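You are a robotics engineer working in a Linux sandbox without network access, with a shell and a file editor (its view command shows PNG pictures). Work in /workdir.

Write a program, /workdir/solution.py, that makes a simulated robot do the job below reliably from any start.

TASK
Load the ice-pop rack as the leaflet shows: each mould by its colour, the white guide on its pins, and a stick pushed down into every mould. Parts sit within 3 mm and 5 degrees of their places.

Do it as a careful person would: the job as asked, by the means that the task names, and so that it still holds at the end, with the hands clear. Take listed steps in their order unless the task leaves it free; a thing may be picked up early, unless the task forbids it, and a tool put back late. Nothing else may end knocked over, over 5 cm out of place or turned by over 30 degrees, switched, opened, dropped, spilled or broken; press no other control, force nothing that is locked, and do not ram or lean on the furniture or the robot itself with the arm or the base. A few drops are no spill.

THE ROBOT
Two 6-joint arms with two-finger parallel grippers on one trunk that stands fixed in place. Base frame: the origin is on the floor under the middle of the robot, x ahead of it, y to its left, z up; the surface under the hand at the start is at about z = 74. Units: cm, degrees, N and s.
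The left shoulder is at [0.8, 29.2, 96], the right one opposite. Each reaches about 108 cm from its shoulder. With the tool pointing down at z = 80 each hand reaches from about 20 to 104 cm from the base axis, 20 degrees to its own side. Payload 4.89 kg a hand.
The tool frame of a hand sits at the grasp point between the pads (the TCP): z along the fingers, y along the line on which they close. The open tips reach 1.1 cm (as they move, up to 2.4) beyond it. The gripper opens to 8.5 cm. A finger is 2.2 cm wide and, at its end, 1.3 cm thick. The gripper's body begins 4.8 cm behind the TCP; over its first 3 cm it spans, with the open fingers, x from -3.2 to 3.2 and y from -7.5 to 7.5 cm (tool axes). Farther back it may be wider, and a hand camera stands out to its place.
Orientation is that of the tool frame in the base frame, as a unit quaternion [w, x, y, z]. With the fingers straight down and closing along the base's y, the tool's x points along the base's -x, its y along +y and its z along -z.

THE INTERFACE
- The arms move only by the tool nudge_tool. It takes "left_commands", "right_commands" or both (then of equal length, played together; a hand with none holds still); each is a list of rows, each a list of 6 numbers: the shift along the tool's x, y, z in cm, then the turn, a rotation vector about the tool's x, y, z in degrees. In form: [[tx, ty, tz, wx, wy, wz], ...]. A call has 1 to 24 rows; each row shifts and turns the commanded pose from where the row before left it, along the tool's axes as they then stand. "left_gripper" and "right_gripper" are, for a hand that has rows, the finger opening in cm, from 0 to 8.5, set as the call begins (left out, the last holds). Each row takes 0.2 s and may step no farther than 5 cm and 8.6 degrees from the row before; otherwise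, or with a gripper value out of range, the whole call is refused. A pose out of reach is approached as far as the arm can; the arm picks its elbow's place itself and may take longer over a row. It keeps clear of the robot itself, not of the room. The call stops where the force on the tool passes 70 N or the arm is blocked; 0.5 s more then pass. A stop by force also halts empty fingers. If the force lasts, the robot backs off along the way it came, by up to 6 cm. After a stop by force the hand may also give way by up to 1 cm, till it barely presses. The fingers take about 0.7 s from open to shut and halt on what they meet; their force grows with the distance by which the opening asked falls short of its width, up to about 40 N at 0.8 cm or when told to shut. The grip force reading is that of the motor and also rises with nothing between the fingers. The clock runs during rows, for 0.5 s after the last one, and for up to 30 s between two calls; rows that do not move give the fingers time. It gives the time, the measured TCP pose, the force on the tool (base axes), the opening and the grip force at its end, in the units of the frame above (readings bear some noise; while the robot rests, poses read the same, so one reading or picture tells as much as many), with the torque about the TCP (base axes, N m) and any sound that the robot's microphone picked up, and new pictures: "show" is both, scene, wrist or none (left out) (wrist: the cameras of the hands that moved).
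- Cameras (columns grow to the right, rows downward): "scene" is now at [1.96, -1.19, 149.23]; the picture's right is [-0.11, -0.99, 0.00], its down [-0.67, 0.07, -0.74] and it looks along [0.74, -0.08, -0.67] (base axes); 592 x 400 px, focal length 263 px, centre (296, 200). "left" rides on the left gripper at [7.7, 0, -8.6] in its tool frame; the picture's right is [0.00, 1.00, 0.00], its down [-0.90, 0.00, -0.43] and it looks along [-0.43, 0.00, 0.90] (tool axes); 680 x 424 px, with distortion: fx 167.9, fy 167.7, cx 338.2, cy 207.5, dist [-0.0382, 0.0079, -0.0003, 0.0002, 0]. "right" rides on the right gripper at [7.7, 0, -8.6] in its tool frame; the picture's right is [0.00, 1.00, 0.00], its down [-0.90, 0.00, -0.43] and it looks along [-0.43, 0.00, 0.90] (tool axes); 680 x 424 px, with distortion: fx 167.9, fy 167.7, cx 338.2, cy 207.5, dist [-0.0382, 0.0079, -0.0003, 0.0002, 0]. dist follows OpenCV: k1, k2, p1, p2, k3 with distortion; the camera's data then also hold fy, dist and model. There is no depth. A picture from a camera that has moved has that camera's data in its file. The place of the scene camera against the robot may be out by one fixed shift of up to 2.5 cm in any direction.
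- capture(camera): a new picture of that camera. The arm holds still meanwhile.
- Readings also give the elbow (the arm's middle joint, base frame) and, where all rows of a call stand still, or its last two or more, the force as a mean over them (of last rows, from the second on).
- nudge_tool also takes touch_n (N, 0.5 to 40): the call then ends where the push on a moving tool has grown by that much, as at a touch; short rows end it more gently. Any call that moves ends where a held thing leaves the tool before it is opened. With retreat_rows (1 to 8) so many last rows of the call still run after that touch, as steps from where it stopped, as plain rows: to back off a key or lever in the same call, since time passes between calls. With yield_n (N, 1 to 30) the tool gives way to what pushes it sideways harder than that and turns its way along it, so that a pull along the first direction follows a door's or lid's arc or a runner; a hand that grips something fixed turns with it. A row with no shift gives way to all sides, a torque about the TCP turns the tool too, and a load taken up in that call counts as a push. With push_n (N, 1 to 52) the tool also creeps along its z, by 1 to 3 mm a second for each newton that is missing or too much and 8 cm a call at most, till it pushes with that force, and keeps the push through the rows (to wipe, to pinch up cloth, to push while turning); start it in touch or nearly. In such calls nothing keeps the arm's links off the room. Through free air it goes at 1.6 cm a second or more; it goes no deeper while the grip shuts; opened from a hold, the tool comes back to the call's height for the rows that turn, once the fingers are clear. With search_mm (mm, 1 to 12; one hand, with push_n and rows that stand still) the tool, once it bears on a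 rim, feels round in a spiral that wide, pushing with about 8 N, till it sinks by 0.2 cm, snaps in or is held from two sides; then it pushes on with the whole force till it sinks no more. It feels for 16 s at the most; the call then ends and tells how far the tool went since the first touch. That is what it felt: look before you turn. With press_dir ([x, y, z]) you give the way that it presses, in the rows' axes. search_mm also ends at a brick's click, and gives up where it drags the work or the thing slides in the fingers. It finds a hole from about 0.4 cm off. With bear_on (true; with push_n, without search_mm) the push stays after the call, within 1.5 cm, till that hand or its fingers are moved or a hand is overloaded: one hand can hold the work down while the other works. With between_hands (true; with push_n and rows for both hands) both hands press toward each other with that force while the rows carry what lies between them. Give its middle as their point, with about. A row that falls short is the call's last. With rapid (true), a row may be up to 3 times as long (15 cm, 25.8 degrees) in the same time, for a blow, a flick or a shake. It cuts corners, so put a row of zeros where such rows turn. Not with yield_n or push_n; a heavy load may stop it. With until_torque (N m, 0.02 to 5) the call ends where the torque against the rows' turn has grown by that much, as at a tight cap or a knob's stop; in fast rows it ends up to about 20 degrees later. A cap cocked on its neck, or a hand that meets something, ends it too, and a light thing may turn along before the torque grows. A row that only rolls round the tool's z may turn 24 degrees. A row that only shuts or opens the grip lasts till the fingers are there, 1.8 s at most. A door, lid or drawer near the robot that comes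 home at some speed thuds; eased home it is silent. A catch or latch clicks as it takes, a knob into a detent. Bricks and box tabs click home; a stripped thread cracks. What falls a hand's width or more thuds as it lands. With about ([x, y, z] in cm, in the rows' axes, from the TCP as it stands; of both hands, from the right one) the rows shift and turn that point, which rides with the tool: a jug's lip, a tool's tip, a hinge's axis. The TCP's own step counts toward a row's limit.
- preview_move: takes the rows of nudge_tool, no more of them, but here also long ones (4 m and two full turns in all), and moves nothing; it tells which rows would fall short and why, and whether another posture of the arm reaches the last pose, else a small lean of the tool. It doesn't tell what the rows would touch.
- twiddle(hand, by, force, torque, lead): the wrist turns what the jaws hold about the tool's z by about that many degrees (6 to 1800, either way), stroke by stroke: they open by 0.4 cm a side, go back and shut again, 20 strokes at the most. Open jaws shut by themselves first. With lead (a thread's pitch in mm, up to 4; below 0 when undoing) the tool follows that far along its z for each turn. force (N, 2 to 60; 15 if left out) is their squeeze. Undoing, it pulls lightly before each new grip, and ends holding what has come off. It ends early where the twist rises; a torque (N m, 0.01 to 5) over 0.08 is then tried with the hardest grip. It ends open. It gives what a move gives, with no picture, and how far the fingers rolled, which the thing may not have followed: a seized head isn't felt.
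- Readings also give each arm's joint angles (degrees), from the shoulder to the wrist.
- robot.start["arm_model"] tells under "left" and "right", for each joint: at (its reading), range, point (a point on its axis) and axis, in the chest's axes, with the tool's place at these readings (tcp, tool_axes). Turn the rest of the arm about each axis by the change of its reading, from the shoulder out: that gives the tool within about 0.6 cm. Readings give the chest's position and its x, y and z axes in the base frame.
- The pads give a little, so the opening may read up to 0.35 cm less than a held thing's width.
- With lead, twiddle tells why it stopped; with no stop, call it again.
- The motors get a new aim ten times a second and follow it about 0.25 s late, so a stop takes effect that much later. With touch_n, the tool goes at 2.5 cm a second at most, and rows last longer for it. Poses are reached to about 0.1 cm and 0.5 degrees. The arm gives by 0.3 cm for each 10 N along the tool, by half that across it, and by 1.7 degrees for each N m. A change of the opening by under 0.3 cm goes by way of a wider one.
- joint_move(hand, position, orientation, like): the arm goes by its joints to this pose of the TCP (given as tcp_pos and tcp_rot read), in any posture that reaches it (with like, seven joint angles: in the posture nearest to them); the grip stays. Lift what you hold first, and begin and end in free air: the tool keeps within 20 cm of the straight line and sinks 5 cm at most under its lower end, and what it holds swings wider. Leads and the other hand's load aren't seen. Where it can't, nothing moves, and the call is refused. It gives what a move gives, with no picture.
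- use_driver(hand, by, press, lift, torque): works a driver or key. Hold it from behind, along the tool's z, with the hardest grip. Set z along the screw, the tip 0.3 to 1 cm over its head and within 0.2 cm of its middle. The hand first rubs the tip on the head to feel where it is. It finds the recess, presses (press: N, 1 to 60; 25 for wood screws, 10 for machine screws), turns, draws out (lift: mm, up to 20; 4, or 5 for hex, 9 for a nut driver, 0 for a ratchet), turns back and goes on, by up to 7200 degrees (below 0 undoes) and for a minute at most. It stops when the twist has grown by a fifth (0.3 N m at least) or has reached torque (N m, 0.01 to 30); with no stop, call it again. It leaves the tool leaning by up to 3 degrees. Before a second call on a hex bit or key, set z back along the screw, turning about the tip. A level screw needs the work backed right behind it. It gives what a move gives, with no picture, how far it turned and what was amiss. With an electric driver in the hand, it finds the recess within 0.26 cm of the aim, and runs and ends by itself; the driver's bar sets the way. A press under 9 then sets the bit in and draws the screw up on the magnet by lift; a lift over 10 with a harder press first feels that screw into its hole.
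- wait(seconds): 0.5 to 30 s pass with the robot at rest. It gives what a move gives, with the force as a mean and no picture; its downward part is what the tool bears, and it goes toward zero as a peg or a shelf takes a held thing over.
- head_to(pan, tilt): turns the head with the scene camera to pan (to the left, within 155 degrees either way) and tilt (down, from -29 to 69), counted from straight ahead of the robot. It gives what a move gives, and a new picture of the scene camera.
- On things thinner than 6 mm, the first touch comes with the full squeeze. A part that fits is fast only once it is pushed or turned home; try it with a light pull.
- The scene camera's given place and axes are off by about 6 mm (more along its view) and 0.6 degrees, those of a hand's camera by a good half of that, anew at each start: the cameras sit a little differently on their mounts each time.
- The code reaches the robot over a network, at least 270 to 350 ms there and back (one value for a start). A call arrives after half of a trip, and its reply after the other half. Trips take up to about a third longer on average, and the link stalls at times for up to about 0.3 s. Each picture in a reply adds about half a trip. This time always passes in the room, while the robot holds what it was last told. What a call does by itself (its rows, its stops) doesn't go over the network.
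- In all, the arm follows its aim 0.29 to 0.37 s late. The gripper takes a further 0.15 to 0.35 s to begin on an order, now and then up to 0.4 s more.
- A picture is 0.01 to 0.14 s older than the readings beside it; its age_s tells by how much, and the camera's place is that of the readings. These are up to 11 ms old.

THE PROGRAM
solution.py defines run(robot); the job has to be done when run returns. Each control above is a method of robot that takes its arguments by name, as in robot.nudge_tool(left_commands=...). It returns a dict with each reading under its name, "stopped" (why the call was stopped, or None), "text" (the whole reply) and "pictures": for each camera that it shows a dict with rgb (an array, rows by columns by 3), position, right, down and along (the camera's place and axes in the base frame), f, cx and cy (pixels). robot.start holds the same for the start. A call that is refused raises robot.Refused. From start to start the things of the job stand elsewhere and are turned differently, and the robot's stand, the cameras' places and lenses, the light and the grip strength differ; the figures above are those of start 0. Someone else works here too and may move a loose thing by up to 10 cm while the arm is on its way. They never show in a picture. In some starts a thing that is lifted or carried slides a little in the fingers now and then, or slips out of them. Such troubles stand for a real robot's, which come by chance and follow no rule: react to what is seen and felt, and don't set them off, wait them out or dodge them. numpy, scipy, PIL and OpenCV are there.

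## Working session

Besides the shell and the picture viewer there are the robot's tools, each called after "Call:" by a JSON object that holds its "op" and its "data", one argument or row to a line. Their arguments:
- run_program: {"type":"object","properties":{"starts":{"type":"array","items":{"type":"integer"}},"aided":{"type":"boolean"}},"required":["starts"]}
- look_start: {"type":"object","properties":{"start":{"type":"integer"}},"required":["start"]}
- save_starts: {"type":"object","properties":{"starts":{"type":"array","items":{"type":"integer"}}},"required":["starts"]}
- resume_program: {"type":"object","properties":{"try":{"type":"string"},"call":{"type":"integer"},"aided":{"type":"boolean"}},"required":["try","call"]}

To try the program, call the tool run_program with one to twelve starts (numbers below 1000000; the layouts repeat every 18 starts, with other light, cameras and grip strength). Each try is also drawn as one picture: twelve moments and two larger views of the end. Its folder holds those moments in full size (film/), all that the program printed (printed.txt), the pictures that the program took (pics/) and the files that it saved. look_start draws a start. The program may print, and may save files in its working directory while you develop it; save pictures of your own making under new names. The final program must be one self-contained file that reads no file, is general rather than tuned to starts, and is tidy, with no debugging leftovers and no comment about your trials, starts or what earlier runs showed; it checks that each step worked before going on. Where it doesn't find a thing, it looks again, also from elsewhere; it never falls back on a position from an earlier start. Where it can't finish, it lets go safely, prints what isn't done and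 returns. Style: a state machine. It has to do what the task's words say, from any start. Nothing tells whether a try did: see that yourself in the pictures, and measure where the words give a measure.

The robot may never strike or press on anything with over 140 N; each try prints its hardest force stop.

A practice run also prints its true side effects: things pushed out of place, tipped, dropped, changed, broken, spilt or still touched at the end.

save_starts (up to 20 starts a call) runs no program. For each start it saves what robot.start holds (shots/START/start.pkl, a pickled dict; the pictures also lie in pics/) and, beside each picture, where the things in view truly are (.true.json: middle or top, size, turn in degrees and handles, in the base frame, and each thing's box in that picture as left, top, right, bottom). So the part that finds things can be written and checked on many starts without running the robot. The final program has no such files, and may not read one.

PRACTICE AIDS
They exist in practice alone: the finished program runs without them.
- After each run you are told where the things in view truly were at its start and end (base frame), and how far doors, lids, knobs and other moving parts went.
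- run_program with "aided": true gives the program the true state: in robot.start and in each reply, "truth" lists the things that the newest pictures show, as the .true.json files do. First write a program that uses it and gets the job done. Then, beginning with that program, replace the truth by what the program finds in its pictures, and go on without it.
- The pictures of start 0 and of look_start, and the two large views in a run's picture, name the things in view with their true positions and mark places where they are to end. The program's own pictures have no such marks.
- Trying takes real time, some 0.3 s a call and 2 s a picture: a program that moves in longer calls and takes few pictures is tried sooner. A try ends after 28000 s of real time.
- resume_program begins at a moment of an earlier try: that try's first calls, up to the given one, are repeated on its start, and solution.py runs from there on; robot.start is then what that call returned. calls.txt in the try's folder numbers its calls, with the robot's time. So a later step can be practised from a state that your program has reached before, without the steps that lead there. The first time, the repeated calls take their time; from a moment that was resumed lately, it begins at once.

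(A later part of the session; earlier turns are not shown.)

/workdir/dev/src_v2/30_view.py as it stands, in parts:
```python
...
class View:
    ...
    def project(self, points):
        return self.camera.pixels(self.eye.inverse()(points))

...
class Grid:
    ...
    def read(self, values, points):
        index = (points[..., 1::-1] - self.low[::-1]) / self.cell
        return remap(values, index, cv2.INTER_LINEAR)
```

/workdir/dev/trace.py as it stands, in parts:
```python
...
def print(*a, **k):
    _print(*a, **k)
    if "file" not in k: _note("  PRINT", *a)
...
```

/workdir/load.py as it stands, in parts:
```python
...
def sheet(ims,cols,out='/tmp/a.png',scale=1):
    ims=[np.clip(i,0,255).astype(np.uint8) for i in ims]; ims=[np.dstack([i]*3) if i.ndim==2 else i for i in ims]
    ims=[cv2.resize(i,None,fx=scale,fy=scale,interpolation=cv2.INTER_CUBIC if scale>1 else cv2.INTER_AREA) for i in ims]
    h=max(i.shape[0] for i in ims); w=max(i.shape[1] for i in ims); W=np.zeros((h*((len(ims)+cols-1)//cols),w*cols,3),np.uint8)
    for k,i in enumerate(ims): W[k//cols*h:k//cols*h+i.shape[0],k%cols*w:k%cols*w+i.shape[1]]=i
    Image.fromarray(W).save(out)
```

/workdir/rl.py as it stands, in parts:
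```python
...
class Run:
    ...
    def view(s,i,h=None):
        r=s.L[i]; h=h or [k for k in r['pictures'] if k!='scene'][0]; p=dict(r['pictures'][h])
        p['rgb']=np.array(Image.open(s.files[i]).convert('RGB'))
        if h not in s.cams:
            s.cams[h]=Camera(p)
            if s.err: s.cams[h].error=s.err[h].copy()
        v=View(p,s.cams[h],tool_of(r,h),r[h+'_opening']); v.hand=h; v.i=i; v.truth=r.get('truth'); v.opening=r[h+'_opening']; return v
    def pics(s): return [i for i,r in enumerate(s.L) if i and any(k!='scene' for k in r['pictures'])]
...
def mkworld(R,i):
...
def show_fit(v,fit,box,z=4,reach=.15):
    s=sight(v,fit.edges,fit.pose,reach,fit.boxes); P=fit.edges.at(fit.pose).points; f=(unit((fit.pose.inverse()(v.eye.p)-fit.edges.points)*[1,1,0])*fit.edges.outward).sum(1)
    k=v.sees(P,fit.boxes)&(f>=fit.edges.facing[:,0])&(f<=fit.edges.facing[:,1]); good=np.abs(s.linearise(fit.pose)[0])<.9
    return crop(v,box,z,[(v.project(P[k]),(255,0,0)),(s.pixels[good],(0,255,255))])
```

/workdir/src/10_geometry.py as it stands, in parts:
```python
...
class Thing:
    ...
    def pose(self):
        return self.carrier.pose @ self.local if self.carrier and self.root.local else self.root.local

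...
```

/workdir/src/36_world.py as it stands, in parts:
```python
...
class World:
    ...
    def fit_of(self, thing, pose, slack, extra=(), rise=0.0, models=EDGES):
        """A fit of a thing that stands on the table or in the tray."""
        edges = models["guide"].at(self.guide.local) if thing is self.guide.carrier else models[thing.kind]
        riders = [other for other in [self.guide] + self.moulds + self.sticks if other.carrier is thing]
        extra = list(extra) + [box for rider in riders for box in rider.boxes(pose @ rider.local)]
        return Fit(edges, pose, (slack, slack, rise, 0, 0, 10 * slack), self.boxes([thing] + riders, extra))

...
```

Call:
{"op": "run_program", "data": {
  "starts": [54,55,56,57,58,59,60,61,62,63,64,65]
}}

```text
start 54: the program ran to its end; ended at 1005 s after 358 calls; force stops 0; side effects: none; picture: runs/018_start54/film.png
truly, at the start (base frame, cm): ice-pop rack middle [76.8, -21.4, 79.9], turned -88.0 degrees; mamey mould middle [94.5, 9.3, 78.7], turned 17.0 degrees; mamey mould middle [73.7, 8.4, 79.2], turned -90.0 degrees; lime mould middle [99.6, -2.2, 78.7], turned 75.0 degrees; lime mould middle [70.3, 24.2, 78.7], turned -65.0 degrees; hibiscus mould middle [81.7, 8.3, 79.2], turned -90.0 degrees; hibiscus mould middle [73.6, -2.0, 79.2], turned -90.0 degrees; pineapple mould middle [88.1, 15.0, 78.7], turned -105.0 degrees; pineapple mould middle [73.6, 3.2, 79.2], turned -90.0 degrees; slotted stick guide middle [94.6, -20.1, 75.7], turned -90.0 degrees; ice-pop stick middle [75.4, -42.1, 80.4], turned -87.0 degrees; ice-pop stick middle [80.4, -42.0, 80.4], turned -87.0 degrees; ice-pop stick middle [75.6, -45.6, 80.4], turned -87.0 degrees; ice-pop stick middle [80.6, -45.6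, 80.4], turned -87.0 degrees; ice-pop stick middle [75.8, -49.2, 80.4], turned -87.0 degrees; ice-pop stick middle [80.8, -49.2, 80.4], turned -87.0 degrees
truly, at the end (base frame, cm): ice-pop rack middle [76.8, -21.4, 79.9], turned -88.0 degrees; mamey mould middle [73.1, -13.3, 79.4], turned 93.0 degrees; mamey mould middle [79.9, -13.0, 79.4], turned -88.0 degrees; lime mould middle [73.3, -18.8, 79.4], turned 93.0 degrees; lime mould middle [80.0, -18.5, 79.4], turned -88.0 degrees; hibiscus mould middle [73.5, -24.3, 79.4], turned -88.0 degrees; hibiscus mould middle [80.3, -24.0, 79.4], turned -88.0 degrees; pineapple mould middle [73.8, -29.8, 79.4], turned -88.0 degrees; pineapple mould middle [80.7, -29.5, 79.4], turned -88.0 degrees; slotted stick guide middle [76.9, -21.4, 85.9], turned -88.0 degrees; ice-pop stick middle [79.9, -13.0, 83.7], turned -88.0 degrees; ice-pop stick middle [80.1, -18.6, 83.7], turned -87.0 degrees; ice-pop stick middle [73.2, -13.2, 83.7], turned -88.0 degrees; ice-pop stick middle [73.4, -18.8, 83.7], turned -88.0 degrees
The guide left the fingers.
The rack is loaded.

start 55: the program ran to its end; ended at 987 s after 337 calls; force stops 0; side effects: none; picture: runs/018_start55/film.png
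truly, at the start (base frame, cm): ice-pop rack middle [75.8, -21.6, 79.9], turned -84.0 degrees; mamey mould middle [84.2, 2.9, 79.2], turned -90.0 degrees; mamey mould middle [69.2, 6.7, 78.7], turned -4.0 degrees; lime mould middle [84.2, -2.3, 79.2], turned -90.0 degrees; lime mould middle [74.5, 19.7, 78.7], turned -36.0 degrees; hibiscus mould middle [84.2, 8.1, 79.2], turned -90.0 degrees; hibiscus mould middle [76.2, -2.3, 79.2], turned -90.0 degrees; pineapple mould middle [84.2, 13.3, 79.2], turned -90.0 degrees; pineapple mould middle [68.3, 0.8, 78.7], turned -90.0 degrees; slotted stick guide middle [97.8, -26.0, 75.7], turned -78.0 degrees; ice-pop stick middle [75.2, -45.8, 80.4], turned -93.0 degrees; ice-pop stick middle [80.1, -46.2, 80.4], turned -93.0 degrees; ice-pop stick middle [75.0, -49.4, 80.4], turned -93.0 degrees; ice-pop stick middle [80.0, -49.8, 80.4], turned -93.0 degrees; ice-pop stick middle [74.8, -53.0, 80.4], turned -93.0 degrees; ice-pop stick middle [79.8, -53.4, 80.4], turned -93.0 degrees
truly, at the end (base frame, cm): ice-pop rack middle [75.8, -21.6, 79.9], turned -84.0 degrees; mamey mould middle [71.5, -13.7, 79.4], turned -84.0 degrees; mamey mould middle [78.2, -13.1, 79.4], turned -83.0 degrees; lime mould middle [78.8, -18.5, 79.4], turned -84.0 degrees; lime mould middle [72.0, -19.2, 79.4], turned -84.0 degrees; hibiscus mould middle [72.6, -24.7, 79.4], turned -83.0 degrees; hibiscus mould middle [79.4, -24.0, 79.4], turned -84.0 degrees; pineapple mould middle [73.4, -30.2, 79.4], turned -83.0 degrees; pineapple mould middle [80.1, -29.5, 79.4], turned -84.0 degrees; slotted stick guide middle [75.8, -21.6, 85.9], turned -84.0 degrees; ice-pop stick middle [79.4, -24.0, 83.7], turned -83.0 degrees; ice-pop stick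 middle [80.0, -29.4, 83.7], turned -83.0 degrees; ice-pop stick middle [78.8, -18.5, 83.7], turned -83.0 degrees; ice-pop stick middle [78.2, -13.1, 83.7], turned -83.0 degrees; ice-pop stick middle [73.3, -30.1, 83.7], turned -83.0 degrees; ice-pop stick middle [72.6, -24.7, 83.7], turned 97.0 degrees
The rack is loaded.

start 56: the program ran to its end; ended at 1009 s after 357 calls; force stops 0; side effects: none; picture: runs/018_start56/film.png
truly, at the start (base frame, cm): ice-pop rack middle [76.4, -18.7, 79.9], turned -91.0 degrees; mamey mould middle [83.5, 7.0, 79.2], turned -95.0 degrees; mamey mould middle [65.9, 13.2, 78.7], turned -29.0 degrees; lime mould middle [83.1, 1.8, 79.2], turned -95.0 degrees; lime mould middle [82.8, 26.3, 78.7], turned 107.0 degrees; hibiscus mould middle [83.9, 12.2, 79.2], turned -95.0 degrees; hibiscus mould middle [75.1, 2.4, 79.2], turned -95.0 degrees; pineapple mould middle [84.3, 17.3, 79.2], turned -95.0 degrees; pineapple mould middle [75.5, 7.6, 79.2], turned -95.0 degrees; slotted stick guide middle [96.8, -25.1, 75.7], turned -93.0 degrees; ice-pop stick middle [78.2, -36.4, 80.4], turned -85.0 degrees; ice-pop stick middle [83.2, -36.2, 80.4], turned -85.0 degrees; ice-pop stick middle [78.5, -40.0, 80.4], turned -85.0 degrees; ice-pop stick middle [83.5, -39.7, 80.4], turned -85.0 degrees; ice-pop stick middle [78.9, -43.5, 80.4], turned -85.0 degrees; ice-pop stick middle [83.9, -43.3, 80.4], turned -85.0 degrees
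truly, at the end (base frame, cm): ice-pop rack middle [76.4, -18.7, 79.9], turned -91.0 degrees; mamey mould middle [73.2, -10.3, 79.4], turned -91.0 degrees; lime mould middle [73.1, -15.8, 79.4], turned 89.0 degrees; hibiscus mould middle [72.8, -21.4, 79.4], turned -91.0 degrees; pineapple mould middle [72.8, -26.9, 79.4], turned -91.0 degrees; slotted stick guide middle [76.4, -18.6, 85.9], turned -91.0 degrees; ice-pop stick middle [79.9, -10.4, 83.7], turned -91.0 degrees; ice-pop stick middle [79.9, -16.0, 83.7], turned -91.0 degrees; ice-pop stick middle [79.8, -21.5, 83.7], turned -92.0 degrees; ice-pop stick middle [79.7, -27.0, 83.7], turned -91.0 degrees; ice-pop stick middle [72.8, -21.3, 83.7], turned -91.0 degrees; ice-pop stick middle [72.8, -26.9, 83.7], turned -91.0 degrees; ice-pop stick middle [73.1, -10.4, 83.7], turned 89.0 degrees; ice-pop stick middle [73.0, -15.8, 83.7], turned -91.0 degrees
The rack is loaded.

start 57: the program ran to its end; ended at 1100 s after 381 calls; force stops 0; side effects: none; picture: runs/018_start57/film.png
truly, at the start (base frame, cm): ice-pop rack middle [82.9, -12.9, 79.9], turned -98.0 degrees; mamey mould middle [89.2, 12.9, 79.2], turned -90.0 degrees; mamey mould middle [71.7, 16.4, 78.7], turned -41.0 degrees; lime mould middle [89.2, 7.7, 79.2], turned -90.0 degrees; lime mould middle [80.8, 33.0, 78.7], turned 170.0 degrees; hibiscus mould middle [89.2, 18.1, 79.2], turned -90.0 degrees; hibiscus mould middle [72.5, 6.5, 78.7], turned -106.0 degrees; pineapple mould middle [89.2, 23.3, 79.2], turned -90.0 degrees; pineapple mould middle [81.2, 12.9, 79.2], turned -90.0 degrees; slotted stick guide middle [102.7, -2.2, 75.7], turned -93.0 degrees; ice-pop stick middle [79.5, -34.5, 80.4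], turned -101.0 degrees; ice-pop stick middle [84.4, -35.6, 80.4], turned -101.0 degrees; ice-pop stick middle [78.8, -38.0, 80.4], turned -101.0 degrees; ice-pop stick middle [83.7, -39.2, 80.4], turned -101.0 degrees; ice-pop stick middle [78.1, -41.5, 80.4], turned -101.0 degrees; ice-pop stick middle [83.0, -42.7, 80.4], turned -101.0 degrees
truly, at the end (base frame, cm): ice-pop rack middle [82.9, -12.9, 79.9], turned -98.0 degrees; mamey mould middle [80.8, -4.3, 79.4], turned -99.0 degrees; lime mould middle [79.9, -9.7, 79.4], turned -98.0 degrees; hibiscus mould middle [79.2, -15.1, 79.4], turned -99.0 degrees; pineapple mould middle [78.4, -20.7, 79.4], turned -98.0 degrees; slotted stick guide middle [83.0, -12.9, 85.9], turned -98.0 degrees; ice-pop stick middle [85.9, -16.1, 83.7], turned -98.0 degrees; ice-pop stick middle [85.1, -21.6, 83.7], turned -98.0 degrees; ice-pop stick middle [86.7, -10.6, 83.7], turned -98.0 degrees; ice-pop stick middle [87.4, -5.2, 83.7], turned -98.0 degrees; ice-pop stick middle [79.2, -15.1, 83.7], turned 82.0 degrees; ice-pop stick middle [78.3, -20.6, 83.7], turned 82.0 degrees; ice-pop stick middle [80.0, -9.7, 83.7], turned 82.0 degrees; ice-pop stick middle [80.8, -4.2, 83.7], turned 82.0 degrees
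The pineapple mould stopped 5.2 cm above its place.
The guide wasn't gripped.
The rack is loaded.

start 58: the program ran to its end; ended at 1035 s after 346 calls; force stops 0; side effects: none; picture: runs/018_start58/film.png
truly, at the start (base frame, cm): ice-pop rack middle [75.5, -13.2, 79.9], turned -89.0 degrees; mamey mould middle [83.9, 12.1, 79.2], turned -93.0 degrees; mamey mould middle [76.2, 17.7, 79.2], turned -93.0 degrees; lime mould middle [96.1, 9.2, 78.7], turned 28.0 degrees; lime mould middle [74.0, 33.2, 78.7], turned -161.0 degrees; hibiscus mould middle [84.2, 17.3, 79.2], turned -93.0 degrees; hibiscus mould middle [75.7, 7.3, 79.2], turned -93.0 degrees; pineapple mould middle [96.8, 18.2, 78.7], turned -43.0 degrees; pineapple mould middle [75.9, 12.5, 79.2], turned -93.0 degrees; slotted stick guide middle [95.1, -11.8, 75.7], turned 98.0 degrees; ice-pop stick middle [77.2, -37.3, 80.4], turned -60.0 degrees; ice-pop stick middle [81.7, -35.0, 80.4], turned -60.0 degrees; ice-pop stick middle [79.0, -40.4, 80.4], turned -60.0 degrees; ice-pop stick middle [83.5, -38.1, 80.4], turned -60.0 degrees; ice-pop stick middle [80.8, -43.6, 80.4], turned -60.0 degrees; ice-pop stick middle [85.3, -41.3, 80.4], turned -60.0 degrees
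truly, at the end (base frame, cm): ice-pop rack middle [75.5, -13.2, 79.9], turned -89.0 degrees; mamey mould middle [72.0, -5.1, 79.4], turned -89.0 degrees; lime mould middle [72.1, -10.5, 79.4], turned 93.0 degrees; hibiscus mould middle [72.2, -16.0, 79.4], turned -88.0 degrees; pineapple mould middle [72.2, -21.6, 79.4], turned -89.0 degrees; slotted stick guide middle [75.5, -13.2, 85.9], turned 91.0 degrees; ice-pop stick middle [78.9, -10.3, 83.7], turned 92.0 degrees; ice-pop stick middle [79.0, -15.9, 83.7], turned 92.0 degrees; ice-pop stick middle [78.7, -4.9, 83.7], turned 92.0 degrees; ice-pop stick middle [79.2, -21.4, 83.7], turned 92.0 degrees; ice-pop stick middle [72.1, -16.0, 83.7], turned 92.0 degrees; ice-pop stick middle [72.3, -21.5, 83.7], turned -89.0 degrees; ice-pop stick middle [71.9, -5.1, 83.7], turned -89.0 degrees; ice-pop stick middle [72.0, -10.6, 83.7], turned -89.0 degrees
The stick stopped 6.8 cm above its place.
The rack is loaded.

start 59: the program ran to its end; ended at 969 s after 367 calls; force stops 0; side effects: none; picture: runs/018_start59/film.png
truly, at the start (base frame, cm): ice-pop rack middle [70.8, -11.9, 79.9], turned -94.0 degrees; mamey mould middle [80.0, 11.7, 79.2], turned -96.0 degrees; mamey mould middle [72.6, 17.6, 79.2], turned -96.0 degrees; lime mould middle [79.5, 6.5, 79.2], turned -96.0 degrees; lime mould middle [73.3, 27.8, 78.7], turned 170.0 degrees; hibiscus mould middle [80.5, 16.8, 79.2], turned -96.0 degrees; hibiscus mould middle [71.5, 7.3, 79.2], turned -96.0 degrees; pineapple mould middle [88.8, 22.5, 78.7], turned -96.0 degrees; pineapple mould middle [64.5, 11.2, 78.7], turned -38.0 degrees; slotted stick guide middle [89.1, -12.0, 75.7], turned -89.0 degrees; ice-pop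 stick middle [77.9, -29.3, 80.4], turned -91.0 degrees; ice-pop stick middle [82.9, -29.6, 80.4], turned -91.0 degrees; ice-pop stick middle [77.8, -32.9, 80.4], turned -91.0 degrees; ice-pop stick middle [82.8, -33.2, 80.4], turned -91.0 degrees; ice-pop stick middle [77.8, -36.5, 80.4], turned -91.0 degrees; ice-pop stick middle [82.8, -36.8, 80.4], turned -91.0 degrees
truly, at the end (base frame, cm): ice-pop rack middle [70.8, -11.9, 79.9], turned -94.0 degrees; mamey mould middle [68.0, -3.4, 79.4], turned -93.0 degrees; lime mould middle [67.6, -8.9, 79.4], turned 86.0 degrees; hibiscus mould middle [67.3, -14.4, 79.4], turned -94.0 degrees; pineapple mould middle [67.0, -19.9, 79.4], turned -93.0 degrees; slotted stick guide middle [70.9, -11.9, 85.9], turned -94.0 degrees; ice-pop stick middle [66.9, -19.9, 83.7], turned -93.0 degrees; ice-pop stick middle [74.7, -3.9, 83.7], turned -93.0 degrees; ice-pop stick middle [74.5, -9.4, 83.7], turned -93.0 degrees; ice-pop stick middle [73.6, -20.3, 83.7], turned -93.0 degrees; ice-pop stick middle [74.0, -14.8, 83.7], turned -93.0 degrees; ice-pop stick middle [67.2, -14.4, 83.7], turned -93.0 degrees; ice-pop stick middle [68.0, -3.4, 83.7], turned 86.0 degrees; ice-pop stick middle [67.7, -8.9, 83.7], turned -94.0 degrees; guide cap middle [69.2, 46.0, 75.4], turned -90.0 degrees; cross handle middle [66.7, 60.0, 74.9], turned -90.0 degrees
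The rack is loaded.

start 60: the program ran to its end; ended at 970 s after 333 calls; force stops 0; side effects: none; picture: runs/018_start60/film.png
truly, at the start (base frame, cm): ice-pop rack middle [71.1, -17.5, 79.9], turned -83.0 degrees; mamey mould middle [79.2, 7.9, 79.2], turned -90.0 degrees; mamey mould middle [63.6, 16.2, 78.7], turned -169.0 degrees; lime mould middle [79.2, 2.7, 79.2], turned -90.0 degrees; lime mould middle [77.3, 25.7, 78.7], turned 103.0 degrees; hibiscus mould middle [79.2, 13.1, 79.2], turned -90.0 degrees; hibiscus mould middle [71.2, 2.7, 79.2], turned -90.0 degrees; pineapple mould middle [79.2, 18.3, 79.2], turned -90.0 degrees; pineapple mould middle [62.4, 5.9, 78.7], turned -57.0 degrees; slotted stick guide middle [93.1, -14.3, 75.7], turned -88.0 degrees; ice-pop stick middle [77.0, -38.5, 80.4], turned -80.0 degrees; ice-pop stick middle [82.0, -37.8, 80.4], turned -80.0 degrees; ice-pop stick middle [77.7, -42.0, 80.4], turned -80.0 degrees; ice-pop stick middle [82.6, -41.4, 80.4], turned -80.0 degrees; ice-pop stick middle [78.3, -45.6, 80.4], turned -80.0 degrees; ice-pop stick middle [83.3, -44.9, 80.4], turned -80.0 degrees
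truly, at the end (base frame, cm): ice-pop rack middle [71.1, -17.5, 79.9], turned -83.0 degrees; mamey mould middle [66.7, -9.7, 79.4], turned 96.0 degrees; lime mould middle [67.3, -15.2, 79.4], turned 97.0 degrees; hibiscus mould middle [68.0, -20.6, 79.4], turned -84.0 degrees; pineapple mould middle [68.6, -26.1, 79.4], turned -83.0 degrees; slotted stick guide middle [71.0, -17.5, 85.9], turned -83.0 degrees; ice-pop stick middle [73.5, -8.9, 83.7], turned -83.0 degrees; ice-pop stick middle [74.0, -14.4, 83.7], turned -83.0 degrees; ice-pop stick middle [74.7, -19.9, 83.7], turned -83.0 degrees; ice-pop stick middle [75.3, -25.4, 83.7], turned -83.0 degrees; ice-pop stick middle [67.9, -20.6, 83.7], turned 97.0 degrees; ice-pop stick middle [68.6, -26.0, 83.7], turned -83.0 degrees; ice-pop stick middle [66.7, -9.7, 83.7], turned -83.0 degrees; ice-pop stick middle [67.2, -15.2, 83.7], turned -84.0 degrees; cross handle middle [66.7, 55.0, 74.9], turned -90.0 degrees; guide cap middle [69.2, 41.0, 75.4], turned -90.0 degrees
The rack is loaded.

start 61: the program ran to its end; ended at 931 s after 340 calls; force stops 0; side effects: none; picture: runs/018_start61/film.png
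truly, at the start (base frame, cm): ice-pop rack middle [64.7, -12.5, 79.9], turned -90.0 degrees; mamey mould middle [81.4, 10.2, 78.7], turned 170.0 degrees; mamey mould middle [63.6, 16.0, 79.2], turned -92.0 degrees; lime mould middle [71.3, 5.4, 79.2], turned -92.0 degrees; lime mould middle [64.1, 34.1, 78.7], turned -57.0 degrees; hibiscus mould middle [71.6, 15.8, 79.2], turned -92.0 degrees; hibiscus mould middle [63.3, 5.6, 79.2], turned -92.0 degrees; pineapple mould middle [88.8, 26.5, 78.7], turned 120.0 degrees; pineapple mould middle [63.4, 10.8, 79.2], turned -92.0 degrees; slotted stick guide middle [85.8, -10.3, 75.7], turned -93.0 degrees; ice-pop stick middle [71.8, -29.8, 80.4], turned -96.0 degrees; ice-pop stick middle [76.7, -30.6, 80.4], turned -96.0 degrees; ice-pop stick middle [71.4, -33.4, 80.4], turned -96.0 degrees; ice-pop stick middle [76.3, -34.2, 80.4], turned -96.0 degrees; ice-pop stick middle [71.0, -37.0, 80.4], turned -96.0 degrees; ice-pop stick middle [75.9, -37.7, 80.4], turned -96.0 degrees
truly, at the end (base frame, cm): ice-pop rack middle [64.7, -12.5, 79.9], turned -90.0 degrees; mamey mould middle [61.4, -4.2, 79.4], turned 90.0 degrees; lime mould middle [61.4, -9.6, 79.4], turned -90.0 degrees; hibiscus mould middle [61.2, -15.2, 79.4], turned -90.0 degrees; pineapple mould middle [61.4, -20.7, 79.4], turned 90.0 degrees; slotted stick guide middle [64.7, -12.5, 85.9], turned -90.0 degrees; ice-pop stick middle [61.3, -20.7, 83.7], turned -90.0 degrees; ice-pop stick middle [68.2, -4.3, 83.7], turned -90.0 degrees; ice-pop stick middle [68.2, -9.8, 83.7], turned -90.0 degrees; ice-pop stick middle [68.0, -20.7, 83.7], turned -90.0 degrees; ice-pop stick middle [68.1, -15.3, 83.7], turned -90.0 degrees; ice-pop stick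 middle [61.3, -15.2, 83.7], turned -90.0 degrees; ice-pop stick middle [61.4, -9.7, 83.7], turned -90.0 degrees; ice-pop stick middle [61.3, -4.2, 83.7], turned 90.0 degrees; guide cap middle [64.2, 46.0, 75.4], turned -90.0 degrees; cross handle middle [61.7, 60.0, 74.9], turned -90.0 degrees
The rack is loaded.

start 62: the program ran to its end; ended at 944 s after 331 calls; force stops 0; side effects: none; picture: runs/018_start62/film.png
truly, at the start (base frame, cm): ice-pop rack middle [71.7, -20.8, 79.9], turned -90.0 degrees; mamey mould middle [79.2, 2.9, 79.2], turned -90.0 degrees; mamey mould middle [71.2, 8.1, 79.2], turned -90.0 degrees; lime mould middle [90.7, -4.5, 78.7], turned -138.0 degrees; lime mould middle [63.3, 15.0, 78.7], turned -7.0 degrees; hibiscus mould middle [79.2, 8.1, 79.2], turned -90.0 degrees; hibiscus mould middle [71.2, -2.3, 79.2], turned -90.0 degrees; pineapple mould middle [79.6, 24.4, 78.7], turned -126.0 degrees; pineapple mould middle [71.2, 2.9, 79.2], turned -90.0 degrees; slotted stick guide middle [90.0, -22.0, 75.7], turned -90.0 degrees; ice-pop stick middle [73.5, -39.8, 80.4], turned -80.0 degrees; ice-pop stick middle [78.5, -39.2, 80.4], turned -80.0 degrees; ice-pop stick middle [74.1, -43.4, 80.4], turned -80.0 degrees; ice-pop stick middle [79.1, -42.7, 80.4], turned -80.0 degrees; ice-pop stick middle [74.8, -46.9, 80.4], turned -80.0 degrees; ice-pop stick middle [79.7, -46.3, 80.4], turned -80.0 degrees
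truly, at the end (base frame, cm): ice-pop rack middle [71.7, -20.8, 79.9], turned -90.0 degrees; mamey mould middle [68.4, -12.6, 79.4], turned -90.0 degrees; lime mould middle [68.3, -18.1, 79.4], turned -91.0 degrees; hibiscus mould middle [68.2, -23.5, 79.4], turned -90.0 degrees; pineapple mould middle [68.3, -29.1, 79.4], turned 90.0 degrees; slotted stick guide middle [71.6, -20.8, 85.9], turned -90.0 degrees; ice-pop stick middle [68.2, -23.6, 83.7], turned -90.0 degrees; ice-pop stick middle [68.2, -29.0, 83.7], turned -90.0 degrees; ice-pop stick middle [75.0, -12.5, 83.7], turned -90.0 degrees; ice-pop stick middle [75.0, -18.0, 83.7], turned -90.0 degrees; ice-pop stick middle [75.1, -23.6, 83.7], turned -90.0 degrees; ice-pop stick middle [75.0, -29.1, 83.7], turned -90.0 degrees; ice-pop stick middle [68.2, -12.5, 83.7], turned -90.0 degrees; ice-pop stick middle [68.2, -18.0, 83.7], turned -90.0 degrees; cross handle middle [66.7, 50.0, 74.9], turned -90.0 degrees; guide cap middle [69.2, 36.0, 75.4], turned -90.0 degrees
The rack is loaded.

start 63: the program ran to its end; ended at 977 s after 346 calls; force stops 0; side effects: none; picture: runs/018_start63/film.png
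truly, at the start (base frame, cm): ice-pop rack middle [65.6, -18.6, 79.9], turned -92.0 degrees; mamey mould middle [91.2, 9.1, 78.7], turned -143.0 degrees; mamey mould middle [66.2, 13.1, 79.2], turned -90.0 degrees; lime mould middle [84.2, 6.9, 78.7], turned -38.0 degrees; lime mould middle [57.9, 20.4, 78.7], turned -14.0 degrees; hibiscus mould middle [74.2, 13.1, 79.2], turned -90.0 degrees; hibiscus mould middle [66.2, 2.7, 79.2], turned -90.0 degrees; pineapple mould middle [63.5, 31.1, 78.7], turned 100.0 degrees; pineapple mould middle [66.2, 7.9, 79.2], turned -90.0 degrees; slotted stick guide middle [83.4, -15.0, 75.7], turned -92.0 degrees; ice-pop stick middle [73.7, -37.6, 80.4], turned -87.0 degrees; ice-pop stick middle [78.7, -37.6, 80.4], turned -87.0 degrees; ice-pop stick middle [73.9, -41.2, 80.4], turned -87.0 degrees; ice-pop stick middle [78.9, -41.2, 80.4], turned -87.0 degrees; ice-pop stick middle [74.1, -44.8, 80.4], turned -87.0 degrees; ice-pop stick middle [79.1, -44.8, 80.4], turned -87.0 degrees
truly, at the end (base frame, cm): ice-pop rack middle [65.6, -18.6, 79.9], turned -92.0 degrees; mamey mould middle [62.6, -10.3, 79.4], turned -92.0 degrees; lime mould middle [62.3, -15.7, 79.4], turned -92.0 degrees; hibiscus mould middle [62.1, -21.3, 79.4], turned -92.0 degrees; pineapple mould middle [61.9, -26.7, 79.4], turned 88.0 degrees; slotted stick guide middle [65.7, -18.6, 85.9], turned -92.0 degrees; ice-pop stick middle [69.3, -10.5, 83.7], turned -92.0 degrees; ice-pop stick middle [69.1, -16.0, 83.7], turned -92.0 degrees; ice-pop stick middle [68.9, -21.4, 83.7], turned -92.0 degrees; ice-pop stick middle [68.7, -26.9, 83.7], turned -92.0 degrees; ice-pop stick middle [62.1, -21.2, 83.7], turned 88.0 degrees; ice-pop stick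 middle [61.9, -26.7, 83.7], turned 88.0 degrees; ice-pop stick middle [62.6, -10.2, 83.7], turned 88.0 degrees; ice-pop stick middle [62.4, -15.7, 83.7], turned -92.0 degrees; guide cap middle [64.2, 41.0, 75.4], turned -90.0 degrees; cross handle middle [61.7, 55.0, 74.9], turned -90.0 degrees
The stick stopped 6.8 cm above its place.
The rack is loaded.

start 64: the program ran to its end; ended at 963 s after 347 calls; force stops 0; side effects: none; picture: runs/018_start64/film.png
truly, at the start (base frame, cm): ice-pop rack middle [81.4, -27.6, 79.9], turned -91.0 degrees; mamey mould middle [89.2, -2.1, 79.2], turned -90.0 degrees; mamey mould middle [73.4, -1.5, 78.7], turned -148.0 degrees; lime mould middle [99.5, -11.0, 78.7], turned -93.0 degrees; lime mould middle [81.2, 8.3, 79.2], turned -90.0 degrees; hibiscus mould middle [89.2, 3.1, 79.2], turned -90.0 degrees; hibiscus mould middle [81.2, -7.3, 79.2], turned -90.0 degrees; pineapple mould middle [88.1, 17.1, 78.7], turned 4.0 degrees; pineapple mould middle [81.2, -2.1, 79.2], turned -90.0 degrees; slotted stick guide middle [104.0, -28.6, 75.7], turned -93.0 degrees; ice-pop stick middle [88.7, -47.0, 80.4], turned -111.0 degrees; ice-pop stick middle [93.2, -49.0, 80.4], turned -111.0 degrees; ice-pop stick middle [87.4, -50.4, 80.4], turned -111.0 degrees; ice-pop stick middle [92.0, -52.4, 80.4], turned -111.0 degrees; ice-pop stick middle [86.1, -53.8, 80.4], turned -111.0 degrees; ice-pop stick middle [90.7, -55.8, 80.4], turned -111.0 degrees
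truly, at the end (base frame, cm): ice-pop rack middle [81.5, -27.6, 79.9], turned -91.0 degrees; mamey mould middle [78.2, -19.3, 79.4], turned -91.0 degrees; mamey mould middle [85.0, -19.5, 79.4], turned 89.0 degrees; lime mould middle [78.1, -24.8, 79.4], turned -91.0 degrees; lime mould middle [84.9, -24.9, 79.4], turned -90.0 degrees; hibiscus mould middle [78.0, -30.4, 79.4], turned -91.0 degrees; hibiscus mould middle [84.8, -30.4, 79.4], turned -90.0 degrees; pineapple mould middle [78.0, -35.9, 79.4], turned -90.0 degrees; pineapple mould middle [84.8, -35.9, 79.4], turned -90.0 degrees; slotted stick guide middle [81.4, -27.6, 85.9], turned -91.0 degrees; ice-pop stick middle [78.0, -35.8, 83.7], turned -90.0 degrees; ice-pop stick middle [84.9, -19.5, 83.7], turned -90.0 degrees; ice-pop stick middle [84.8, -24.9, 83.7], turned -90.0 degrees; ice-pop stick middle [84.7, -30.4, 83.7], turned -90.0 degrees; ice-pop stick middle [84.7, -35.9, 83.7], turned -91.0 degrees; ice-pop stick middle [78.1, -30.4, 83.7], turned -91.0 degrees
The rack is loaded.

start 65: the program ran to its end; ended at 856 s after 319 calls; force stops 0; side effects: none; picture: runs/018_start65/film.png
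truly, at the start (base frame, cm): ice-pop rack middle [77.4, -28.8, 79.9], turned -90.0 degrees; mamey mould middle [85.6, -3.3, 79.2], turned -92.0 degrees; mamey mould middle [69.1, -1.1, 78.7], turned 113.0 degrees; lime mould middle [85.4, -8.5, 79.2], turned -92.0 degrees; lime mould middle [69.9, 14.3, 78.7], turned 140.0 degrees; hibiscus mould middle [85.8, 1.9, 79.2], turned -92.0 degrees; hibiscus mould middle [68.7, -8.3, 78.7], turned 139.0 degrees; pineapple mould middle [79.3, 14.7, 78.7], turned -109.0 degrees; pineapple mould middle [77.6, -3.0, 79.2], turned -92.0 degrees; slotted stick guide middle [94.4, -26.2, 75.7], turned -90.0 degrees; ice-pop stick middle [91.6, -44.3, 80.4], turned -99.0 degrees; ice-pop stick middle [96.5, -45.3, 80.4], turned -99.0 degrees; ice-pop stick middle [91.0, -47.8, 80.4], turned -99.0 degrees; ice-pop stick middle [95.9, -48.9, 80.4], turned -99.0 degrees; ice-pop stick middle [90.4, -51.4, 80.4], turned -99.0 degrees; ice-pop stick middle [95.3, -52.4, 80.4], turned -99.0 degrees
truly, at the end (base frame, cm): ice-pop rack middle [77.4, -28.8, 79.9], turned -90.0 degrees; mamey mould middle [74.1, -20.7, 79.4], turned -90.0 degrees; mamey mould middle [80.9, -20.5, 79.4], turned 90.0 degrees; lime mould middle [74.1, -26.0, 79.4], turned -90.0 degrees; lime mould middle [80.9, -26.1, 79.4], turned 90.0 degrees; hibiscus mould middle [74.0, -31.6, 79.4], turned -90.0 degrees; hibiscus mould middle [80.9, -31.7, 79.4], turned 90.0 degrees; pineapple mould middle [74.1, -37.1, 79.4], turned -90.0 degrees; pineapple mould middle [80.9, -37.1, 79.4], turned -90.0 degrees; slotted stick guide middle [77.4, -28.8, 85.9], turned -90.0 degrees; ice-pop stick middle [80.9, -26.0, 83.7], turned -90.0 degrees; ice-pop stick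 middle [89.9, -54.8, 80.4], turned -99.0 degrees
The stick wasn't gripped.
The stick wasn't found again.
The stick wasn't gripped.
The stick wasn't found again.
No way was found to move the stick.
The stick wasn't found again.
The stick wasn't found again.
No way was found to move the stick.
Not in the rack: stick, stick
```

```bash
cd /workdir; grep -n -B6 "wasn't gripped" runs/018_start65/trace.txt | cut -c1-200; grep -n -B6 -A8 "wasn't gripped" runs/018_start57/trace.txt | cut -c1-200;  grep -n -B5 -A4 "left the" runs/018_start54/trace.txt | cut -c1-200
```

```text
180-[234 640] RELEASE -> CHOOSE cpu 0.0 
181-[234 640] CHOOSE -> APPROACH cpu 0.2 stick at [ 92.15 -40.55  74.7 ] right w0.2 tilt 5 yaw -9 cost 0.2 goal rack [ 8.25 -3.4   4.  ]
182-[235 643]   track stick False 0.46/67 d[-0.   -0.04 -0.   -0.   -0.   -0.76] 
183-[236 646]   track stick False 0.48/67 d[ 0.   -0.04 -0.    0.   -0.   -0.27] 
184-[236 646] APPROACH -> GRASP cpu 0.2 
185-[239 652]   track stick True 0.48/54 d[ 0.   -0.01 -0.    0.   -0.   -0.56] 
186:[242 659]   PRINT The stick wasn't gripped.
--
203-[263 713] RELEASE -> CHOOSE cpu 0.0 
204-[263 713] CHOOSE -> APPROACH cpu 0.2 stick at [ 97.14 -41.38  74.7 ] right w0.2 tilt 15 yaw -10 cost 1.0 goal rack [-8.25  3.4   4.  ]
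205-[264 716]   track stick True 0.51/67 d[-0.12  0.   -0.   -0.   -0.    0.43] 
206-[265 718]   track stick True 0.51/68 d[ 0.17  0.01 -0.   -0.   -0.   -0.08] 
207-[265 718] APPROACH -> GRASP cpu 0.2 
208-[268 724]   track stick True 0.51/67 d[-0.   -0.01 -0.    0.    0.   -0.05] 
209:[271 732]   PRINT The stick wasn't gripped.
147-[193 568] RELEASE -> CHOOSE cpu 0.1 
148-[193 568] CHOOSE -> APPROACH cpu 0.6 guide at [102.  14.  74.] left w4.0 tilt 30 yaw -0 cost 3.2 goal rack [ 0.   0.  10.2]
149-[195 578]   track guide True 0.97/124 d[ 0.04  0.03 -0.    0.    0.    0.08] 
150-[196 580]   track guide False 0.13/124 d[ 0.2   0.07 -0.    0.    0.    0.71] 
151-[196 580] APPROACH -> GRASP cpu 0.7 
152-[199 587]   track guide False 0.16/116 d[ 0.01  0.15  0.   -0.   -0.    0.03] 
153:[202 595]   PRINT The guide wasn't gripped.
154-[202 595] GRASP -> CHOOSE cpu 0.1 
155-[202 595] CHOOSE -> SEARCH cpu 0.0 
156-[206 604]   find guide True 0.99/124 d[ 0.1  -0.1  -0.03  0.    0.   -0.48] 1.00/124 d[ 0.11 -0.05 -0.09 -0.    0.   -0.41] 
157-[206 604] SEARCH -> CHOOSE cpu 0.9 
158-[206 604] CHOOSE -> APPROACH cpu 0.8 guide at [103.86   4.98  74.  ] left w4.0 tilt 38 yaw -16 cost 10.7 goal rack [ 0.   0.  10.2]
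159-[207 609]   track guide True 0.99/120 d[-0.03  0.02 -0.    0.    0.   -0.06] 
160-[208 611]   track guide True 0.87/124 d[-0.01  0.04 -0.    0.   -0.    0.02] 
161-[208 611] APPROACH -> GRASP cpu 0.2 
139-[180 539] CHOOSE -> APPROACH cpu 0.9 guide at [ 94.68 -20.07  74.  ] right w4.0 tilt 5 yaw 0 cost 0.7 goal rack [ 0.   0.  10.2]
140-[181 543]   track guide True 1.00/124 d[-0.   -0.03 -0.    0.    0.    0.02] 
141-[182 545]   track guide True 1.00/115 d[-0.01 -0.02 -0.    0.    0.   -0.06] 
142-[182 545] APPROACH -> GRASP cpu 0.2 
143-[185 552]   track guide True 1.00/98 d[ 0.01  0.02 -0.   -0.    0.    0.03] 
144:[188 560]   STOP stopped in row 11 (right hand): the held thing left the tool [] [ 94.66 -20.1   90.85] F [ 0.   0.6 -0.2] 0.0
145:[190 563]   PRINT The guide left the fingers.
146-[190 563] GRASP -> CHOOSE cpu 0.1 
147-[190 563] CHOOSE -> SEARCH cpu 0.0 
148-[194 572]   find guide True 0.99/96 d[ 0.3  -0.02 -0.02  0.    0.    0.23] 1.00/124 d[ 0.33 -0.06  0.    0.    0.    0.22] 
149-[194 572] SEARCH -> CHOOSE cpu 1.2 
```

View /workdir/runs/018_start65/film.png

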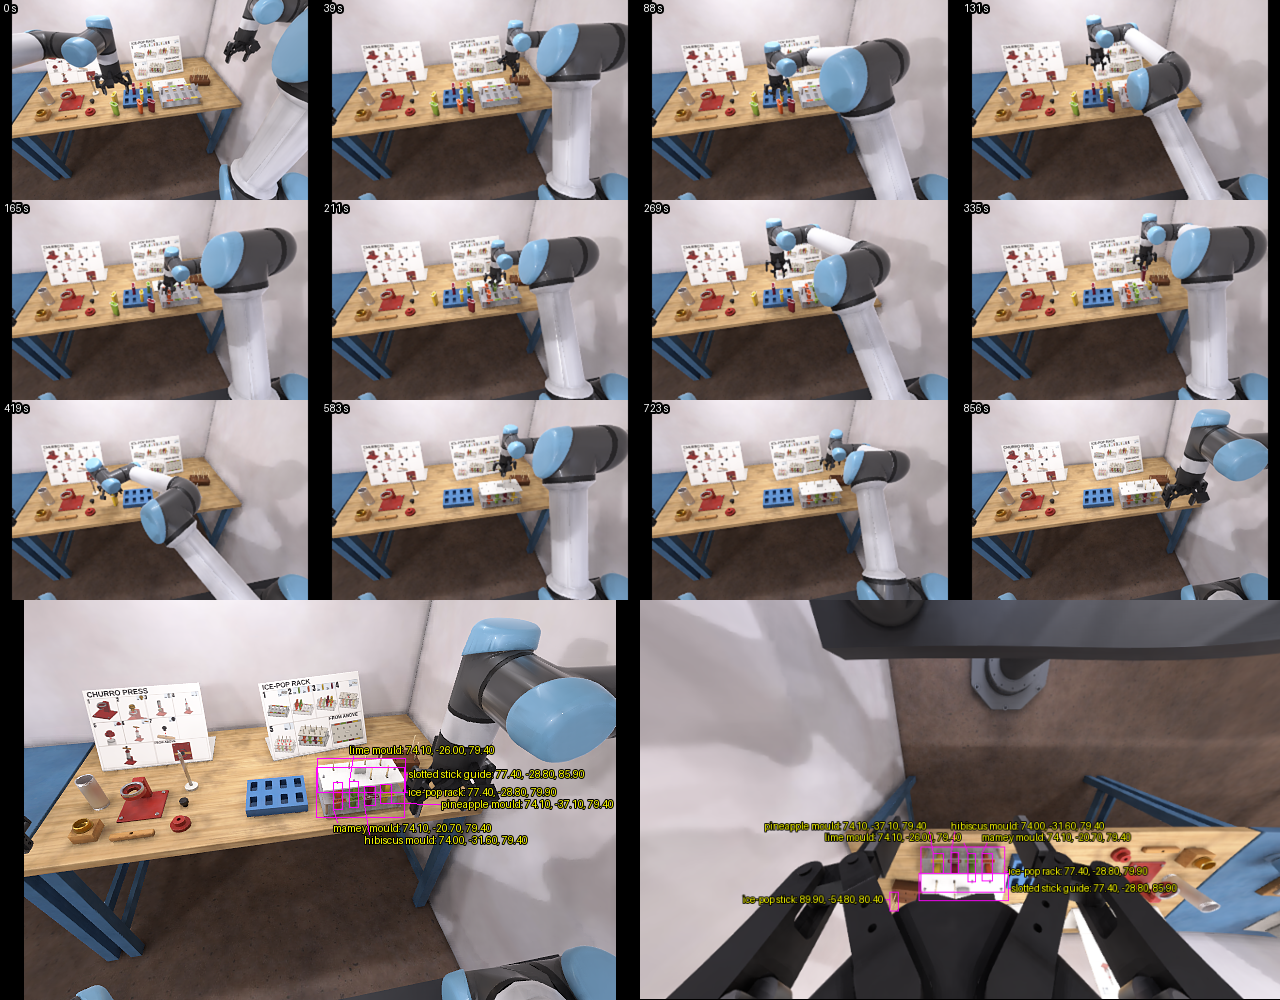

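```bash
cd /workdir && head -8 runs/018_start65/trace.txt | cut -c1-200; grep -h "track stick" runs/018_start*/trace.txt | awk '{split($6,a,"/"); print int(a[1]*10)}' | sort -n | uniq -c; python3 - <<'E'
exec(open('/workdir/rl.py').read())
R=Run('018_start65'); P=R.pics(); w=mkworld(R,14); print(w.holder.pose.p,w.holder.pose.yaw,P[:14])
ims=[]
for j in P[:8]+[235,236]:
    v=R.view(j); c=w.holder.pose.p; p=v.project(np.array([c]))[0].round().astype(int)
    if v.hand=='right':
        p=np.clip(p,[70,45],[680-70,424-45])
        ims.append(show_fit(v,w.fit_of(w.holder,w.holder.pose,.5),(p[0]-70,p[1]-45,p[0]+70,p[1]+45),3))
sheet(ims,3)
E
```

```text
[6 17]   find rack True 0.62/196 d[-0.34  0.53 -0.06 -0.   -0.   -0.58] 0.99/196 d[-0.21 -0.32 -0.22  0.    0.    0.01] 
[6 17]   find guide True 0.87/54 d[-0.31 -1.02 -0.16  0.   -0.   -0.23] 1.00/85 d[ 0.19 -0.08 -0.28  0.    0.    0.07] 
[6 17]   find holder True 0.61/31 d[ 0.65 -0.19  0.14  0.    0.   -1.71] 0.90/20 d[-1.54  0.15  0.05  0.   -0.   -8.88] 
[6 17]   find tray True 1.00/42 d[-0.5  -0.18  0.38 -0.   -0.    3.15] 0.98/57 d[-0.28 -0.23  0.53 -0.   -0.    3.67] 
[14 58] SURVEY -> CHOOSE cpu 28.5 {'left': array([ 0.14, -0.3 ,  0.42,  0.2 , -0.4 , -0.19]), 'right': array([ 0.14,  0.44,  0.02, -0.04, -0.14,  0.19])}
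[14 58] CHOOSE -> APPROACH cpu 2.1 mamey mould at [69.07 -1.05 73.94] right w2.4 tilt -0 yaw 22 cost 0.0 goal rack [ 8.25 -3.4   0.7 ]
[16 86]   track mamey mould True 1.00/63 d[-0.03  0.06 -0.   -0.    0.    0.14] 
[17 88]   track mamey mould True 0.98/63 d[-0.01  0.03  0.   -0.   -0.   -0.6 ] 
     24 4
     10 5
     14 6
     39 7
     63 8
    104 9
     34 10
[ 93.81 -46.39  74.  ] 80.48111301914618 [2, 3, 5, 6, 7, 8, 9, 10, 12, 13, 14, 16, 17, 20]
```

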